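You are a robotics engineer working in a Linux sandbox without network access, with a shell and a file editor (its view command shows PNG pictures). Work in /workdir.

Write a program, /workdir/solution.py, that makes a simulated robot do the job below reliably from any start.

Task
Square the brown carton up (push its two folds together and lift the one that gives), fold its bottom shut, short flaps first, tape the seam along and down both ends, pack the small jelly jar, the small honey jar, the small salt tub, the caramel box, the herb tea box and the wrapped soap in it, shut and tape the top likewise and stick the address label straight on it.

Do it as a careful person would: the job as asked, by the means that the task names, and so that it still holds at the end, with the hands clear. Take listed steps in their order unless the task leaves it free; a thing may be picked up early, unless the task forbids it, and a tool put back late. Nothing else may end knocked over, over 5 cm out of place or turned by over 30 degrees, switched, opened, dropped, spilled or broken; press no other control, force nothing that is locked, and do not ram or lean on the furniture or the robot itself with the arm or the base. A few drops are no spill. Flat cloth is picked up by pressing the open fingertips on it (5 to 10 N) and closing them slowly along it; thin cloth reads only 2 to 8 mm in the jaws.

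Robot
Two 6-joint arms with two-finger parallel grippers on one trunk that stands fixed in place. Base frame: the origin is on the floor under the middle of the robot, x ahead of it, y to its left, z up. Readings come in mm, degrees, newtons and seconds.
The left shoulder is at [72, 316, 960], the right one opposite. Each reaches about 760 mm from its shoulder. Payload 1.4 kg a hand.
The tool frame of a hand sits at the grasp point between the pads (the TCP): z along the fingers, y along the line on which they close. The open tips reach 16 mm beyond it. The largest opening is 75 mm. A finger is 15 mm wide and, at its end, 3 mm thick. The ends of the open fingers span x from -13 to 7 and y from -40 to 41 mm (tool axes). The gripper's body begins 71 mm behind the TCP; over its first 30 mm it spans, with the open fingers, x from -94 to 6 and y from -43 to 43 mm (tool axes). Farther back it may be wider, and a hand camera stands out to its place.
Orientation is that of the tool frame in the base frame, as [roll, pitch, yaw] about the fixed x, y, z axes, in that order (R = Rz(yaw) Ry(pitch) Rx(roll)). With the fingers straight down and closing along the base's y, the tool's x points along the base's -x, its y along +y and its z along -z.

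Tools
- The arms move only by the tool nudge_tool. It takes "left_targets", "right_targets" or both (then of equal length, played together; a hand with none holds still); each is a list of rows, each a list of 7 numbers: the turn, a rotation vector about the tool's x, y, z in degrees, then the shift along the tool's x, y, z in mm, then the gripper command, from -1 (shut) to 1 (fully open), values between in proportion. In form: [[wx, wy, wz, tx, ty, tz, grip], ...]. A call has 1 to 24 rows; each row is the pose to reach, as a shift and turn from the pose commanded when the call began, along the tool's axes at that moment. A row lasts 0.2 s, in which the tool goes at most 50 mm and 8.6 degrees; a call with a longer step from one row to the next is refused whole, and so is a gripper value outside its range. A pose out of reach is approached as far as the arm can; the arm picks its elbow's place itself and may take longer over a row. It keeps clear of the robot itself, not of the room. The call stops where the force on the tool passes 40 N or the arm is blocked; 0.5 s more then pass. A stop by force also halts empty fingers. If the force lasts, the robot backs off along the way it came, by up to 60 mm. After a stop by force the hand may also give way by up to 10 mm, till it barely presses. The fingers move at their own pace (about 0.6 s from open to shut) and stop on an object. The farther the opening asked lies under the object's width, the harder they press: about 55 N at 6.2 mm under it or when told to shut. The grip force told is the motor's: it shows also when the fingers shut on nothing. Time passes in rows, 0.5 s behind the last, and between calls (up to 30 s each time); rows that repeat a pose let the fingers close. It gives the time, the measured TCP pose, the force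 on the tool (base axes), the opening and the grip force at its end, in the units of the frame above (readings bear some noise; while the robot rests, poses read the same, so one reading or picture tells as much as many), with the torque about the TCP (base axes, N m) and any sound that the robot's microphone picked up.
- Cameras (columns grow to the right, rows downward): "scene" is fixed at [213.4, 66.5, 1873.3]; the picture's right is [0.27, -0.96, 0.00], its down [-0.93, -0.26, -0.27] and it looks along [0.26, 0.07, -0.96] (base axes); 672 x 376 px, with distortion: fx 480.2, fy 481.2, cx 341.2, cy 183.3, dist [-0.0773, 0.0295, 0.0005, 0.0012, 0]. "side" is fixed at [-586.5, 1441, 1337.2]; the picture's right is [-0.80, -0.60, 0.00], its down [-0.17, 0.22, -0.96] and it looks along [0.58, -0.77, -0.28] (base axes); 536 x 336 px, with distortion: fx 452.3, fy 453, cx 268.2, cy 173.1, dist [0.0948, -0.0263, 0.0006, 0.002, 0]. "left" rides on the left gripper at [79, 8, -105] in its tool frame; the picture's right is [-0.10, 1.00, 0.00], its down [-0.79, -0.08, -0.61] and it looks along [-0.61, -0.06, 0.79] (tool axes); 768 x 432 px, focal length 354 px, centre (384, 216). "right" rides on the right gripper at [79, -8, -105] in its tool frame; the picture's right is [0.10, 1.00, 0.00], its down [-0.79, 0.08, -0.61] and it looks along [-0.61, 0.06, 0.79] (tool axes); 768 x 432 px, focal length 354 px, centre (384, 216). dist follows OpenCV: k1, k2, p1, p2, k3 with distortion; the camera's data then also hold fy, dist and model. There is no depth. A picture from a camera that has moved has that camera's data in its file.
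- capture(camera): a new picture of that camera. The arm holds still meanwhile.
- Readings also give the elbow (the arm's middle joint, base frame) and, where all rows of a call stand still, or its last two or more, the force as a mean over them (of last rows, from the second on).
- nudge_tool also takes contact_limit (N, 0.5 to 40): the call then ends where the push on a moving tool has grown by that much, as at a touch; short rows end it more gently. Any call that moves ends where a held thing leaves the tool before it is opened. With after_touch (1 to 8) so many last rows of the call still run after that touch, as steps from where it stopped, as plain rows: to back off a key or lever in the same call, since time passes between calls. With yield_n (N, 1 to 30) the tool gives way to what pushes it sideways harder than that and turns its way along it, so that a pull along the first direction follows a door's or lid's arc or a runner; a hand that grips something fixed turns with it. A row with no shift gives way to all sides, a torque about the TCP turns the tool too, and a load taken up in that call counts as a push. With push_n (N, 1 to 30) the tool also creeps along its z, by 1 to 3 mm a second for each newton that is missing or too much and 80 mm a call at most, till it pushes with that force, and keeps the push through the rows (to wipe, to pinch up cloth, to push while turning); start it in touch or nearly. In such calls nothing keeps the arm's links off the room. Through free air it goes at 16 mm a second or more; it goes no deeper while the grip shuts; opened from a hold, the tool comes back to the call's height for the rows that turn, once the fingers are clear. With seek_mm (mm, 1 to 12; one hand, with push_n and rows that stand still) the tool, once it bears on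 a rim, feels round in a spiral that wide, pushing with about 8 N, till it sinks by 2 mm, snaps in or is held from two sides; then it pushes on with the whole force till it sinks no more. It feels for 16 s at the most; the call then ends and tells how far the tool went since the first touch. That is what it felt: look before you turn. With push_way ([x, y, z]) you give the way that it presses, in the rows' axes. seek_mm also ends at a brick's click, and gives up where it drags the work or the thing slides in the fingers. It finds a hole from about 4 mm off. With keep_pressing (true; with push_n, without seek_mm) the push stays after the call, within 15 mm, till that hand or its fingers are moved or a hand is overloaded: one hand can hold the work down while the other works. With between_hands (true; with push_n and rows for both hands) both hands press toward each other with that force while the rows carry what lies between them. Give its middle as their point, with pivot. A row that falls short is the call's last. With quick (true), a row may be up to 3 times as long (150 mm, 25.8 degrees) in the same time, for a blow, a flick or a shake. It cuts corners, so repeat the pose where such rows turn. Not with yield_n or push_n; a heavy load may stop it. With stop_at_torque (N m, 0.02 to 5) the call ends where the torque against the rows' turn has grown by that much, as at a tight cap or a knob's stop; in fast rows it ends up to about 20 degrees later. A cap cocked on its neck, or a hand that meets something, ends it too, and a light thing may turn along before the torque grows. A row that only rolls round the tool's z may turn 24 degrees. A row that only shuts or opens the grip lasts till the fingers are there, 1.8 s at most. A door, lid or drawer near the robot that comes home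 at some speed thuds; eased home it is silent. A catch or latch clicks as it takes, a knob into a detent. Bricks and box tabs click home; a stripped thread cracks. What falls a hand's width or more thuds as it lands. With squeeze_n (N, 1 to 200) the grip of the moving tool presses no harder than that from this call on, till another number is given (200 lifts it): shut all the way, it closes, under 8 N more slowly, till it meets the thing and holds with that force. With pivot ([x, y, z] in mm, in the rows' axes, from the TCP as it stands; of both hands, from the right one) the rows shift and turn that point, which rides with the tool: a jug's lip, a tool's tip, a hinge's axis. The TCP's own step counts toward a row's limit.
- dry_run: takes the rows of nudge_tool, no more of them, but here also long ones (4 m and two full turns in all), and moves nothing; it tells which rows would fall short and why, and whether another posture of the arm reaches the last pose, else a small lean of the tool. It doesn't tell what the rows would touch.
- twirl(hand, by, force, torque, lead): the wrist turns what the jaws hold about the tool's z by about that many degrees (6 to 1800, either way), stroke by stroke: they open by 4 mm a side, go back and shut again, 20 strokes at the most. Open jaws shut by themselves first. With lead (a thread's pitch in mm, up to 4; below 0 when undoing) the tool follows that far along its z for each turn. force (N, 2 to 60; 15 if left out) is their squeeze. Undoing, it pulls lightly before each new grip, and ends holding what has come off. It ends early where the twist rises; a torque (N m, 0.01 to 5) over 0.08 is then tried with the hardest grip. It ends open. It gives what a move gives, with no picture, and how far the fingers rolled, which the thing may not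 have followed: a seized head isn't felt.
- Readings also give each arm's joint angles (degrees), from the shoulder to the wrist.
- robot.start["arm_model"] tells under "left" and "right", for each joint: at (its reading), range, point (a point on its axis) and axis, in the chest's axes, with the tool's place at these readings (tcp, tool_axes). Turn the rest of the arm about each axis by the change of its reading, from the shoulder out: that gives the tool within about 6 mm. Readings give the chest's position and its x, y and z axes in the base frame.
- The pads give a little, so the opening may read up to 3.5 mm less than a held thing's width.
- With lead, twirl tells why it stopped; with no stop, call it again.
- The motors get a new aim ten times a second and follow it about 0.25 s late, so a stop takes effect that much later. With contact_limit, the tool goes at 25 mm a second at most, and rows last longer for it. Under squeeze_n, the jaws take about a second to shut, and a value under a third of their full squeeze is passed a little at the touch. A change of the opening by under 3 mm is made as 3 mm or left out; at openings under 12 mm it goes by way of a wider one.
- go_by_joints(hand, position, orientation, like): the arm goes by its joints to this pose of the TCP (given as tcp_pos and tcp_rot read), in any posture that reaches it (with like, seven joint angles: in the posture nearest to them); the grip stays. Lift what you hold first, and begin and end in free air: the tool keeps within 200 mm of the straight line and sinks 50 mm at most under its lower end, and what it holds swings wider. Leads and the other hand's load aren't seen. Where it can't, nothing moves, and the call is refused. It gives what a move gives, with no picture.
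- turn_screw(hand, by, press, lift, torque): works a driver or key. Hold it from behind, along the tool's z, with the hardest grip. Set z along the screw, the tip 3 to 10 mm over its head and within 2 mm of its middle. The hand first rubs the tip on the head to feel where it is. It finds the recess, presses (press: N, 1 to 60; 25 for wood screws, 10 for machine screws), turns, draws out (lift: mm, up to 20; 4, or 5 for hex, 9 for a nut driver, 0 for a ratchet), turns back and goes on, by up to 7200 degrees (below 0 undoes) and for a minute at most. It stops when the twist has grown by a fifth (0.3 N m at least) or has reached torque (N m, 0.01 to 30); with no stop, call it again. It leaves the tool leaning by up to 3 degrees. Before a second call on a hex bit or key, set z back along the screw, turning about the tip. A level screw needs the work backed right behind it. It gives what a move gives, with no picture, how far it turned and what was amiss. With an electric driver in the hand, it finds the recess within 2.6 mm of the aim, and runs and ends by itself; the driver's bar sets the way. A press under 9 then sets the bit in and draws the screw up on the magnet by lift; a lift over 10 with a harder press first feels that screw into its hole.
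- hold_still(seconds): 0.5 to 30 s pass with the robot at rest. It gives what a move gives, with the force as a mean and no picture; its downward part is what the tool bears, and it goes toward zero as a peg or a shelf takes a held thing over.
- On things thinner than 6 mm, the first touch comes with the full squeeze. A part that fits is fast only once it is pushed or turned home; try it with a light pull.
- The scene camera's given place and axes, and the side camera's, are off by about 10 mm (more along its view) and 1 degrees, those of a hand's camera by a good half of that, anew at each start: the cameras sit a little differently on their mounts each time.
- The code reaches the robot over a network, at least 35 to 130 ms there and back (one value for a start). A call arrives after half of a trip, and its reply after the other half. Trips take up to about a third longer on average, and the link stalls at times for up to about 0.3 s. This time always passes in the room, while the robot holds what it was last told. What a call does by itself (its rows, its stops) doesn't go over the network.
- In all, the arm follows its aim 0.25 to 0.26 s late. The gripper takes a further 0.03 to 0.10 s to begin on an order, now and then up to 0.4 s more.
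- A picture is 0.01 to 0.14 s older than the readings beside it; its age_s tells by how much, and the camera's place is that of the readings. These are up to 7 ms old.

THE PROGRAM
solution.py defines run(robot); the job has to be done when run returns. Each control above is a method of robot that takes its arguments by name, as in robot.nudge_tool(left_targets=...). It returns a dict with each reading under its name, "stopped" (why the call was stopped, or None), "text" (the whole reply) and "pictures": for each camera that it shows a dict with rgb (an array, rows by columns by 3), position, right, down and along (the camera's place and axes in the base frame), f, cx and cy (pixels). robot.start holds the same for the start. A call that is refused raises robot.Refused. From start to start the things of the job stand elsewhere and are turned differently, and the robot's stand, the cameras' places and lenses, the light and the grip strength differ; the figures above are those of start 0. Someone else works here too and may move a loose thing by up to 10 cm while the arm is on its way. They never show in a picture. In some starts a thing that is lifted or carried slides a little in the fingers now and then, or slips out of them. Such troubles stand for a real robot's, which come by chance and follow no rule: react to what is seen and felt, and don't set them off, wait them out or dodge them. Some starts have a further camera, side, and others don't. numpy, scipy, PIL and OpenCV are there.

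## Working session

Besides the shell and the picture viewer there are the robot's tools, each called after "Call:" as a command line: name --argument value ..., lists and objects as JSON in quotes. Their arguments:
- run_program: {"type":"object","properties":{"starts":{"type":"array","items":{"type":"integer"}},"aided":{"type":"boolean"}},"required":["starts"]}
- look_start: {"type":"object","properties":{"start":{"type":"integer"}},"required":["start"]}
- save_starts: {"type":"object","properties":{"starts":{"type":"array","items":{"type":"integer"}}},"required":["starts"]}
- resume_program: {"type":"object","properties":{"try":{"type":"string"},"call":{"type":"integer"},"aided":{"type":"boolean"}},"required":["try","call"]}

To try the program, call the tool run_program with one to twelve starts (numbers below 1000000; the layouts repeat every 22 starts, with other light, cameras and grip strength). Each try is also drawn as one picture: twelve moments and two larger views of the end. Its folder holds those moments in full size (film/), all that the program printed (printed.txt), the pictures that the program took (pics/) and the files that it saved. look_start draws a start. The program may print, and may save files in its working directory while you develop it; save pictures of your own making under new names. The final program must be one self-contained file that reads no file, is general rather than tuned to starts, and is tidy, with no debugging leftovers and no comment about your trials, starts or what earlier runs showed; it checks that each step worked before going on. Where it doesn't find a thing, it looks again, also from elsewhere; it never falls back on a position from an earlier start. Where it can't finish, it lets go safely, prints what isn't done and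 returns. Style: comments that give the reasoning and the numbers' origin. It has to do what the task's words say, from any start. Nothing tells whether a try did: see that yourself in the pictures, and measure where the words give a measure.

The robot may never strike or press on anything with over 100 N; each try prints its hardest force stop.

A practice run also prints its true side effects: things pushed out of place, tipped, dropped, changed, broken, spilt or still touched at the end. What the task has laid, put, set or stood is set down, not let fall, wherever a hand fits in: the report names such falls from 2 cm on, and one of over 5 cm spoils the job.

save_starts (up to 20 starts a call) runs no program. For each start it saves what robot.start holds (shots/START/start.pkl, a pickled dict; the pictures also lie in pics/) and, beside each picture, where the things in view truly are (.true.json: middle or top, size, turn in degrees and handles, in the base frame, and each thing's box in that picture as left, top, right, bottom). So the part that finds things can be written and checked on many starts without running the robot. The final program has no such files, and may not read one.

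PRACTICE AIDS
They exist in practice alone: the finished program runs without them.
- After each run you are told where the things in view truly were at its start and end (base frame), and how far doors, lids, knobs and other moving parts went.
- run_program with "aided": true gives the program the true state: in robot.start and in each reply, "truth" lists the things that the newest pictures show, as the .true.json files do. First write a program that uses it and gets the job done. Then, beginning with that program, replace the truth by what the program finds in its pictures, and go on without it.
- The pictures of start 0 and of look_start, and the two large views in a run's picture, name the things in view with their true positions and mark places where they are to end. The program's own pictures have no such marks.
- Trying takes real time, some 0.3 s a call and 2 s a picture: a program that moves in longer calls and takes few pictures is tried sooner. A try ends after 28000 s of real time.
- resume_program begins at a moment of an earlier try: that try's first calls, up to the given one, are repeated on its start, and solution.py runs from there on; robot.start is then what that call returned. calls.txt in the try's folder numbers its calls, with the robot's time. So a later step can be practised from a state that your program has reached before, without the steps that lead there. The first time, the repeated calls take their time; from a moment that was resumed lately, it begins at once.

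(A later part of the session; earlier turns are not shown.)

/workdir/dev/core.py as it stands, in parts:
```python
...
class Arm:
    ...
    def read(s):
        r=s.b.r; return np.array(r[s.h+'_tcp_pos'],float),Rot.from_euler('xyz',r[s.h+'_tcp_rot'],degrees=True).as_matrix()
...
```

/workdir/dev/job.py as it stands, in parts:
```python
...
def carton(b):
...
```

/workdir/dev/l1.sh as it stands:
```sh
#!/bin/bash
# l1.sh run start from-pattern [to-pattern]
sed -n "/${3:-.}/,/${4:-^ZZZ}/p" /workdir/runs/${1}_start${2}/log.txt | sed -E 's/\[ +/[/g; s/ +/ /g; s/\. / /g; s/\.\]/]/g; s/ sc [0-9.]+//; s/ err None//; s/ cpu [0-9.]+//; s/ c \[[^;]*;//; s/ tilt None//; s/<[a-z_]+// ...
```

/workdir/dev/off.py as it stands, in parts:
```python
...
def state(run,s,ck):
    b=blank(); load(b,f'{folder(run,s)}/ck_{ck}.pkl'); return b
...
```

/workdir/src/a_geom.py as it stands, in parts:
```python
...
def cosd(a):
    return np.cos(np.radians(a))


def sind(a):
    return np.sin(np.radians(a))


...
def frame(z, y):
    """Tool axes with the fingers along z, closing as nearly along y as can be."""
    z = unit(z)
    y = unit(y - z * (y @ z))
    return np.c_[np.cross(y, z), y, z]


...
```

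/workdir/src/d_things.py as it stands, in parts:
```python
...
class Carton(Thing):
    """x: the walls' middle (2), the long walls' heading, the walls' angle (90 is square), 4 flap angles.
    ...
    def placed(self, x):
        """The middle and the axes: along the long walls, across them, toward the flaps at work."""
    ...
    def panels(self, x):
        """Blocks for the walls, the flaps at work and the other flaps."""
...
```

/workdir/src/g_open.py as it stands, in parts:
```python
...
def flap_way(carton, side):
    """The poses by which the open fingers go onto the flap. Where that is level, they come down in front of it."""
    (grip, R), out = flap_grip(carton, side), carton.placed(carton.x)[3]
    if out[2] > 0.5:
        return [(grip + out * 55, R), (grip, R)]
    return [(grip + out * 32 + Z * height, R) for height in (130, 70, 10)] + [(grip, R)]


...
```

```bash
cd /workdir; grep -n "hover(\|glance(\|creep(" src/*.py | cut -c1-150; sed -n 1,200p src/k_pack.py; sed -n 1,200p src/l_label.py; cat dev/off.py | head -40
```

```text
src/b_arm.py:274:    def creep(self, arm, ways, point=TIP, answer=None, **how):
src/e_survey.py:125:def glance(bot, *cameras):
src/e_survey.py:151:def hover(bot, thing, poses, grip, point=0 * X, also=()):
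src/g_open.py:245:        hover(bot, carton, lambda: {arm: flap_way(carton, arm.side)[0]}, 0.2, also=[bot.other(arm)])
src/g_open.py:300:        bot.creep(L, [(edge + out * (6 - (lack + 6) * t), None, None, 0 * X) for t in (0, .5, 1, 1)], most=4)
src/g_open.py:326:        bot.creep(L, [(middle + change * LEVEL * t + T @ (p - middle), T @ R, None, 0 * X)
src/h_fold.py:84:        hover(bot, carton, lambda: {R: (on_flap(carton, 'a+', 0, 120, 35), far_pusher(bot))}, -1, TIP)
src/h_fold.py:87:        bot.creep(R, [(p, None, None, f * min(0.8, 0.3 + angle / 30)) for angle in np.linspace(0, deepest, 10)
src/h_fold.py:131:    bot.creep(L, [(hinge - out * d + Z * h, None, None, -out * level - Z * down) for d, h, level, down in steps], tip,
src/h_fold.py:151:    glance(bot, None, L, R)
src/h_fold.py:170:    bot.creep(L, [(on_near(carton, 97, 55), astride(carton, 46, 8), opening(40), None)], heel(40), rows=2)
src/h_fold.py:191:    bot.creep(arm, [(p, None, None, f * np.clip((angle - start + 8) / 30, 0, 0.8)) for angle in np.linspace(start - 10, 92, 7)
src/h_fold.py:203:    glance(bot, None, R)
src/h_fold.py:273:        bot.creep(arm, [(p + inward * d, None, None, 0 * X) for d in (*np.arange(0, depth, 12), depth, depth)], most=7)
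src/h_fold.py:288:    glance(bot, None, L, R)
src/i_tape.py:199:    bot.creep(R, [(p + A @ ROLLER_IN_HAND, A, None, a * push[0] + Z * push[1])], ROLLER_IN_HAND,
src/k_pack.py:96:        hover(bot, carton, lambda: {arm: way_in()[1][0]}, None, PINCH, [bot.other(arm)])
src/l_label.py:27:        hover(bot, label, lambda: {L: (way(lean, side)[0][0], way(lean, side)[1])}, opening(36), TIP)
src/l_label.py:33:        hover(bot, carton, lambda: {L: (over_label(carton, 30 + SAG) + Z * 25, label_axes(carton.x[2], 30, side))}, None, TIP,
# =====================================================================================
# Packing. The hand has to go 12 cm down between the standing flaps. Each arm fills the row along its own
# long wall, with its camera outside that flap. The ends of a row are reached by setting the item down
# tilted: let go, it settles outward. The low soap needs the whole hand inside.
# =====================================================================================
FLOOR = 8.0  # the top of the shut flaps
# Each item's place along the seam and left of it, and the camera's heading against the seam.
CELLS = {'jelly jar': (76, 42, 90), 'honey jar': (-72, 42, 90), 'salt tub': (2, 46, 90),
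         'caramel box': (-72, -42, -90), 'herb tea box': (70, -42, -90), 'soap': (0, -30, 180)}


def climb(x, steps, merit):
    """Improves x by these steps, one or two at a time, for as long as merit(rows of x) grows."""
    moves = np.r_[np.zeros((1, len(x))), np.diag(steps), -np.diag(steps)]
    moves = np.unique((moves[:, None] + moves).reshape(-1, len(x)), axis=0)
    best = -np.inf
    while (merits := merit(x + moves)).max() > best + 0.01:
        x, best = x + moves[merits.argmax()], merits.max()
    return x, best


def lining(bot):
    """What the hand may meet in the carton."""
    walls, flaps, _ = bot.carton.panels(bot.carton.x)
    return walls + flaps + [block(local(bot.carton.x, (a, n, FLOOR + size[2] / 2)), size / 2, rot(Z, bot.carton.x[2]))
                            for a, n, size in bot.packed]


def stowing(bot, arm, item, lean, width):
    """The best way to stand the item near its cell: its merit, the place, and the pinch and tool axes at release."""
    carton, blocks, cell = bot.carton, lining(bot), V(*CELLS[item.name])

    def poses(x):  # x: place (2), the camera's heading, the tilt of the item's top (2), the height of release
        tilt = np.c_[x[:, 3:5], 0 * x[:, 0]] @ rot(Z, carton.x[2]).T + 1e-6 * X
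        T, edge = rv(np.cross(Z, tilt)), unit(tilt) * width / 2
        foot = local(carton.x, np.c_[x[:, :2], FLOOR + abs(x[:, 5])])
        pinch = foot + edge + np.einsum('kij,kj->ki', T, Z * (item.size[2] - DEPTH) - edge)
        return foot, pinch, T @ rv(Z * (carton.x[2] + x[:, 2:3] + 180)) @ tool(lean)

    def merit(x):
        foot, pinch, Rs = poses(x)
        hand = bot.rate(arm, (pinch - Rs @ PINCH)[:, None], Rs[:, None], width + 8, blocks, 8, False, ((), ()), 2)
        tilt = norm(x[:, 3:5])
        return hand + 2 * np.minimum(distance(foot + Z * 20, blocks) - item.size[0] / 2, 4) - 0.25 * norm(x[:, :2] - cell[:2]) \
            - abs(x[:, 2] - cell[2]) * (0.02 if item.round else 0.2) - 0.1 * tilt - 2 * np.maximum(tilt - 22, 0) \
            - 0.3 * abs(x[:, 5]) - 3 * np.maximum(abs(x[:, 5]) - 12, 0)

    starts = [np.r_[cell, -cell[0] / 4, across, 4] for across in (-10, 0, 10)]
    x, best = max((climb(x, (2, 2, 5, 2, 2, 2), merit) for x in starts), key=lambda found: found[1])
    return (best, x[:2], *(part[0] for part in poses(x[None])[1:]))


def way_out(bot, arm, item, pinch, R, gap):
    """Poses from the release up to where the item clears the flaps. The hand leans as its reach requires."""
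    ways, blocks = [(pinch, R), (pinch - R[:, 2] * 20, R)], lining(bot)
    shifts, turns = grid((-7, 0, 7), (-7, 0, 7), [22]), grid((-5, 0, 5), (-5, 0, 5), [0])
    shifts, turns = np.repeat(shifts, 9, 0), np.tile(turns, (9, 1))
    while ways[-1][0][2] < bot.carton.top[2] + FLAP + item.size[2]:
        ps, Rs = ways[-1][0] + shifts, rv(turns) @ ways[-1][1]
        merit = bot.rate(arm, (ps - Rs @ PINCH)[:, None], Rs[:, None], gap, blocks, 15, False, ((), ()))
        i = (merit - 0.1 * norm(shifts * LEVEL) - 0.1 * norm(turns)).argmax()
        ways.append((ps[i], Rs[i]))
    return ways


def stow(bot, item):
    """Stands the item in the carton. Tells whether it got there: it may slip out of the fingers on the way."""
    arm, carton, rated = hand_for(bot, item), bot.carton, {}

    def merit(R):
        key = round(np.degrees(np.arcsin(-R[2, 0]))), round(width_in(item, R))
        if key not in rated:
            rated[key] = stowing(bot, arm, item, *key)[0]
        return rated[key]

    def merits():
        Rs = grips(item)
        Rs = Rs[abs(Rs[:, 2, 0]) < sind(25)]
        return Rs, rate_grips(bot, arm, item, Rs, item.p), V(*map(merit, Rs))

    def choose():
        Rs, taking, placing = merits()
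        return Rs[(taking + placing).argmax()]

    def way_in():
        R = item.grasp[0]
        width = width_in(item, R)
        _, place, pinch, R = stowing(bot, arm, item, np.degrees(np.arcsin(-R[2, 0])), width)
        return place, way_out(bot, arm, item, pinch, R, width + 8)[::-1]

    if merits()[1].max() < 22:  # the steep hand doesn't get at it where it stands
        set_aside(bot, item, packing_zone(bot))
    take(bot, arm, item, choose)
    width = width_in(item, item.grasp[0])
    for _ in range(3):
        hover(bot, carton, lambda: {arm: way_in()[1][0]}, None, PINCH, [bot.other(arm)])
        if arm.gap < width - 8:
            arm.load = arm.held = item.holder = None
            bot.things.append(item)
            look_for(bot, item, [], [arm])
            return False
        place, ways = way_in()
        bot.play({arm: arm.plan(ways, PINCH, step=16)})
        short = arm.at(PINCH)[2] - ways[-1][0][2]
        LOG('   short', round(short), 'gap', arm.gap)
        if short < 20:  # otherwise the hand or the item stands on something
            arm.load = arm.held = item.holder = None
            bot.play({arm: arm.plan([(None, None, opening(width + 9))])}, squeeze_n=200)
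            bot.packed.append((*place, item.size))
        bot.play({arm: arm.plan(ways[-2::-1], PINCH, step=25)})
        if not item.holder:
            it(bot)
            return True
    raise Failed(f'the {item.name} does not go into the carton')


def packing_zone(bot):
    return [block(local(bot.carton.x, 0 * X), (150, 130, 99), rot(Z, bot.carton.x[2]))]


def pack(bot):
    bot.packed = []
    for name in CELLS:
        item = next(item for item in bot.items if item.name == name)
        while (first := easiest(bot, [item])) is not item:
            set_aside(bot, first, packing_zone(bot) + [block(item.p, (70, 70, 99))])
        watch(bot, bot.other(hand_for(bot, item)))
        if not any(stow(bot, item) for _ in range(3)):
            raise Failed(f'the {name} keeps slipping out')
    watch(bot, *bot.arms)
# =====================================================================================
# The label. It is taken by the end that overhangs its feeder, and laid along one long flap as the instructions show.
# =====================================================================================
FREE = 99.0  # its length beyond the fingertips
SAG = 13.0  # how much steeper than the fingers it hangs
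SPOT = V(0, 33, 0)  # its middle on the carton's top


def label_axes(az, lean, side):
    return frame(toward(az) * cosd(lean) - Z * sind(lean), side * Z)


def take_label(bot):
    """Takes the label over the carton. Tells on which side of the hand its face is."""
    L, label, carton = bot.left, bot.label, bot.carton

    def way(lean, side):
        p, d = local(label.x, (57 - FREE, 0, label.height)), toward(label.x[2])
        return V(p - d * 28 + Z * 8, p - d * 18, p, p + d * 15 + Z * 60, p + d * 15 + Z * 110), label_axes(label.x[2], lean, side)

    def merit(lean, side):
        ps, R = way(lean, side)
        return bot.rate(L, (ps - R @ TIP)[None], R, 36, bot.obstacles(label))[0] - 0.3 * lean

    for _ in range(3):
        lean, side = max(((lean, side) for lean in range(15, 46, 5) for side in (1, -1)), key=lambda choice: merit(*choice))
        hover(bot, label, lambda: {L: (way(lean, side)[0][0], way(lean, side)[1])}, opening(36), TIP)
        ps, R = way(lean, side)
        bot.play({L: L.plan([(p, R) for p in ps[1:3]], TIP, step=10)})
        bot.play({L: L.plan([(None, None, -1)])}, squeeze_n=200)
        bot.play({L: L.plan([(p,) for p in ps[3:]], TIP, step=12)})
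        L.held = V(*[(*(TIP + V(x, 0, z)), 22) for x in (-20, 20) for z in (20, 50, 80)])
        hover(bot, carton, lambda: {L: (over_label(carton, 30 + SAG) + Z * 25, label_axes(carton.x[2], 30, side))}, None, TIP,
              [bot.right])
        total, count = sightings([bot.look()], white, local(label.x, label.probes()[0][0]))
        LOG('   feeder', total.sum(), count.sum())
        if total.sum() <= 0.3 * count.sum():
            return side
        L.held = None
    raise Failed('the label did not come off its feeder')


def on_top(carton, along, left=0, up=0):
    """A point given from the middle of the label's place."""
    return carton.top + rot(Z, carton.x[2]) @ (SPOT + V(along, left, up))


def over_label(carton, slope):
    """The fingertips' place when the label's far end is on its spot and the label rises from there at this slope."""
    return on_top(carton, 57 - FREE * cosd(slope), up=3 + FREE * sind(slope))


def lay_label(bot, side):
    """The far end touches first. From then on the fingers come down round it, so that the label neither drags nor buckles.

    The right fingertips hold it while the left ones slip off.
    """
    L, R, carton = bot.left, bot.right, bot.carton
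    lt(bot, 'scene', 'right')
    bot.play({L: L.plan([(over_label(carton, slope), label_axes(carton.x[2], 30, side)) for slope in (30 + SAG, 35, 26, 17, 9, 2)],
                        TIP, rows=3)})
    L.held = None
    A = R.reaching(leaning(30, carton.x[2] + 120, carton.x[2] - 60), on_top(carton, 40), on_top(carton, 40, up=35), point=TIP)
    bot.go(R, on_top(carton, 40, up=35), A, -1, point=TIP)
    bot.play({R: R.plan([(on_top(carton, 40), None, None, -2 * Z), (None, None, None, -8 * Z)], TIP, rows=3)})
    bot.move(L, over_label(carton, 2) + Z * 6, grip=opening(14), point=TIP, rows=3)
    bot.move(L, over_label(carton, 2) + Z * 8 - toward(carton.x[2]) * 45, point=TIP, step=8)
    lift(bot, L, R, height=30)
    lt(bot, 'scene', 'left')


def rub_label(bot, side):
    """Rubs the label on in lines as wide as a finger. That would drag the carton, so the right hand weighs it down."""
    L, R, carton = bot.left, bot.right, bot.carton
    A, drag, spot = label_axes(carton.x[2], 45, side), -2 * toward(carton.x[2]), on_top(carton, 75, -75)
    bot.move(R, spot + Z * 25, R.reaching(R.aim[1], spot, point=TIP), point=TIP)
    bot.play({R: R.plan([(spot, None, None, -2 * Z), (None, None, None, -18 * Z)], TIP, rows=3)})
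    spot = R.at(TIP)
    for left in (0, 15, -15, 30, -30):
        bot.move(L, on_top(carton, 52, left, 18), A, -1, point=TIP)
        bot.play({L: L.plan([(on_top(carton, 52, left, 1), A, None, -Z), (None, None, None, -5 * Z)]
                            + [(on_top(carton, along, left, 1), None, None, drag - 5 * Z) for along in (25, 0, -25, -52)]
                            + [(on_top(carton, -58, left, 18), None, None, 0 * X)], TIP, rows=2)})
        if norm(R.at(TIP) - spot) > 10:
            break
    lift(bot, L, R, height=40)
    watch(bot, L, R)
    lt(bot, 'scene', 'left', 'right')


def stick_label(bot):
    shift_parcel(bot, bot.places['top'], 60)
    side = take_label(bot)
    lay_label(bot, side)
    rub_label(bot, side)
    follow(bot, bot.carton, None, *bot.arms)
    stuck = Label(bot.carton.top[2] - TABLE)
    seen = stuck.confirm([bot.look(camera) for camera in (None, *bot.arms)], [], on_top(bot.carton, 0) * LEVEL + Z * bot.carton.x[2])
    LOG('   label', seen, stuck.support, stuck.x - bot.carton.x[:3])
    if not seen or abs(stuck.x[2] - bot.carton.x[2]) > 8:
        raise Failed('the label does not lie straight on the carton')
"""offline harness"""
import glob,pickle,sys,os,time,json
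exec('\n'.join(open(f).read() for f in sorted(glob.glob('/workdir/src/*.py'))+['/workdir/dev/hooks.py']))
sys.path.insert(0,'/workdir'); from mont import mont
class Fake: pass
def blank():
    r=Fake(); r.start=pickle.load(open('/workdir/shots/17/start.pkl','rb')); return Bot(r)
def folder(run,s): return f'/workdir/runs/{int(run):03d}_start{s}'
def state(run,s,ck):
    b=blank(); load(b,f'{folder(run,s)}/ck_{ck}.pkl'); return b
def pictures(run,s,pick=lambda L:True,raw=False,b=None):
    """views as the program had them; raw: without calibration"""
    d=folder(run,s); b=b or blank(); views=[]; T={}
    Ls=pickle.load(open(d+'/pics.pkl','rb')); files=sorted(glob.glob(d+'/pics/*.png'))[-len(Ls):]
    for L,file in zip(Ls,files):
        assert L['cam'] in file
        if not pick(L): continue
        b.reading=L['r']
        for a in b.arms:
            a.__dict__.update({k:v for k,v in L['arms'][a.name].items() if k!='error'})
            if not raw: a.error[:]=L['arms'][a.name]['error']; a.recalibrate()
        if not raw: b.scene_error[:]=L['scene_error']
        v=View(dict(L['pic'],rgb=cv2.imread(file)[:,:,::-1].copy()),b,getattr(b,L['cam'],None)); v.L=L; views.append(v)
        T.update({t['name']:t for t in L['r'].get('truth',[])})
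    return b,views,T
def draw(v,things,others=()):
    im=np.clip(v.rgb*120,0,255).astype(np.uint8)[:,:,::-1].copy(); im[v.hidden>0]=im[v.hidden>0]//2+V(60,0,0).astype(np.uint8)
    for t in things:
        if t.x is None: continue
        rows,h=outline(v,t,others)
        if len(rows):
            o,d=find_edges(v.map(t.colour),h,rows,3)
            for r,o,d in zip(rows,o,d): cv2.circle(im,tuple(np.rint(r[3:5]).astype(int).tolist()),1,(0,255,0) if d>.2 and abs(o)<2 else (0,0,255),-1)
    return im[::-1,::-1].copy() if v.arm else im
class Sim:
    """ideal stand-in: arms go where told; for catching bugs and clearances"""
    def __init__(s,b): s.b=b; s.t=0
    def reading(s):
        r=dict(s.b.reading); r.update(clock=s.t,stopped=None,text='')
        for a in s.b.arms:
```

```bash
cd /workdir; export OMP_NUM_THREADS=1; cat > /tmp/t1.py <<'E'
exec(open('/workdir/dev/off.py').read())
b=state(102,10,'turn'); R=b.right
def fg(carton,off,lean):
    middle, _, axes = carton.panels(carton.x)[1][3]
    run, reach, face = axes.T
    return middle + reach * 31 - run * off, frame(-reach * cosd(lean) - run * sind(lean), -face)
for x in ((549,-68,-36),(544,-71,-42),(565,-84,-31),(545,-80,-34),(530,-60,-32),(560,-120,-28),(560,-40,-36),(590,-100,-32)):
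    c=Carton((*x,90,0,0,0,0),'on end'); out=c.placed(c.x)[3]; s=''
    for off,lean in ((15,15),(15,25),(25,35),(43,35),(43,45)):
        g,A=fg(c,off,lean); ws=[(g+out*32+Z*h,A) for h in (130,70,10)]+[(g,A)]
        up=Carton((460,5,-32,90,0,0,0,0),'upright')
        s+=str([int(R.reach(*w)[1]) for w in ws+[fg(up,off,lean)]])
    print(x,s)
c=Carton((549,-68,-36,90,0,0,0,0),'on end'); print(flap_way(c,1)[0],R.reach(*flap_way(c,1)[0])[0],R.reach(*flap_way(c,1)[-1])[0])
E
python3 /tmp/t1.py; dev/l1.sh 102 11 "recognise on end" "CKPT pack" | head -30
```

```text
(549, -68, -36) [3, 2, 2, 13, 8][14, 17, 17, 23, 0][20, 25, 25, 33, -7][24, 25, 25, 33, -3][25, 30, 30, 37, -13]
(544, -71, -42) [-19, -15, -15, -4, 8][-3, 2, 2, 11, 0][6, 13, 12, 20, -7][10, 13, 12, 20, -3][14, 20, 20, 26, -13]
(565, -84, -31) [13, 13, 13, 14, 8][23, 23, 23, 25, 0][34, 34, 34, 35, -7][34, 34, 34, 35, -3][38, 44, 44, 45, -13]
(545, -80, -34) [11, 11, 11, 13, 8][23, 23, 23, 23, 0][27, 30, 30, 33, -7][30, 30, 30, 33, -3][30, 35, 35, 42, -13]
(530, -60, -32) [7, 7, 7, 13, 8][20, 20, 20, 23, 0][25, 28, 28, 33, -7][28, 28, 28, 33, -3][29, 33, 33, 40, -13]
(560, -120, -28) [15, 15, 15, 19, 8][25, 25, 25, 28, 0][36, 36, 36, 38, -7][36, 36, 36, 38, -3][46, 46, 46, 48, -13]
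(560, -40, -36) [-2, 1, 1, 13, 8][8, 15, 15, 23, 0][15, 23, 23, 31, -7][19, 23, 23, 31, -3][20, 29, 29, 35, -13]
(590, -100, -32) [14, 14, 14, 16, 8][24, 24, 24, 26, 0][34, 34, 34, 36, -7][34, 34, 34, 36, -3][40, 45, 45, 46, -13]
(array([381.2, -41.2, 949. ]), array([[-0.2,  0.6,  0.8],
       [ 0.2,  0.8, -0.6],
       [-1. ,  0. , -0.3]])) [ 60.7  36.4  82.8  81.2 161.  115. ] [ 56.1  45.2  99.5  40.1 162.3  98.9]
 recognise on end [0.76] [565 -84 -31 92 3 0 5 -1]
#423 go | l [305 326 986] e[0 -1 -1] f[-0.3 0.3 2.1] g75
#424 go | r [412 -77 954] e[3 3 3] f[0.5 -0.5 -0.4] g45
 saw carton [559 -87 -35 92 3 0 6 -2] moved 7 sup 0.51/199 cin [599, -107, 837] yaw 60.0; fb=90 lb=90 bt=1 rt=1 bw=92 lw=88
#428 seize_flap | r [404 -75 831] e[2 1 0] f[-1.3 0.4 1.1] g45
#429 seize_flap | r [429 -95 817] e[0 -2 -4] f[0.5 -0.1 -0.9] g45
#430 seize_flap | r [432 -93 819] e[3 1 -2] f[-1.2 -0.5 -0.7] g3
#431 stand | r [406 -53 890] e[-1 1 2] f[0.2 -0.4 1.1] g3
#432 stand | r [408 -54 882] e[1 0 7] f[0.1 1 -2.6] g3
#433 stand | r [407 -55 883] e[0 0 1] f[0.4 -0.1 1 ] g3
#434 let_go | r [408 -54 884] e[1 0 2] f[0.2 -0 0.6] g38
#435 let_go | r [411 -53 932] e[2 0 0] f[0.6 0.1 0.9] g38
#436 go | l [304 233 987] e[-2 0 1] f[0.7 -0.2 -1.6] g75
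#437 go | r [306 -231 988] e[0 2 1] f[0.3 -0.1 0 ] g75
 recognise upright [0.91] [465 6 -32 92 3 5 5 0]
CKPT pack call 440 t 578
```

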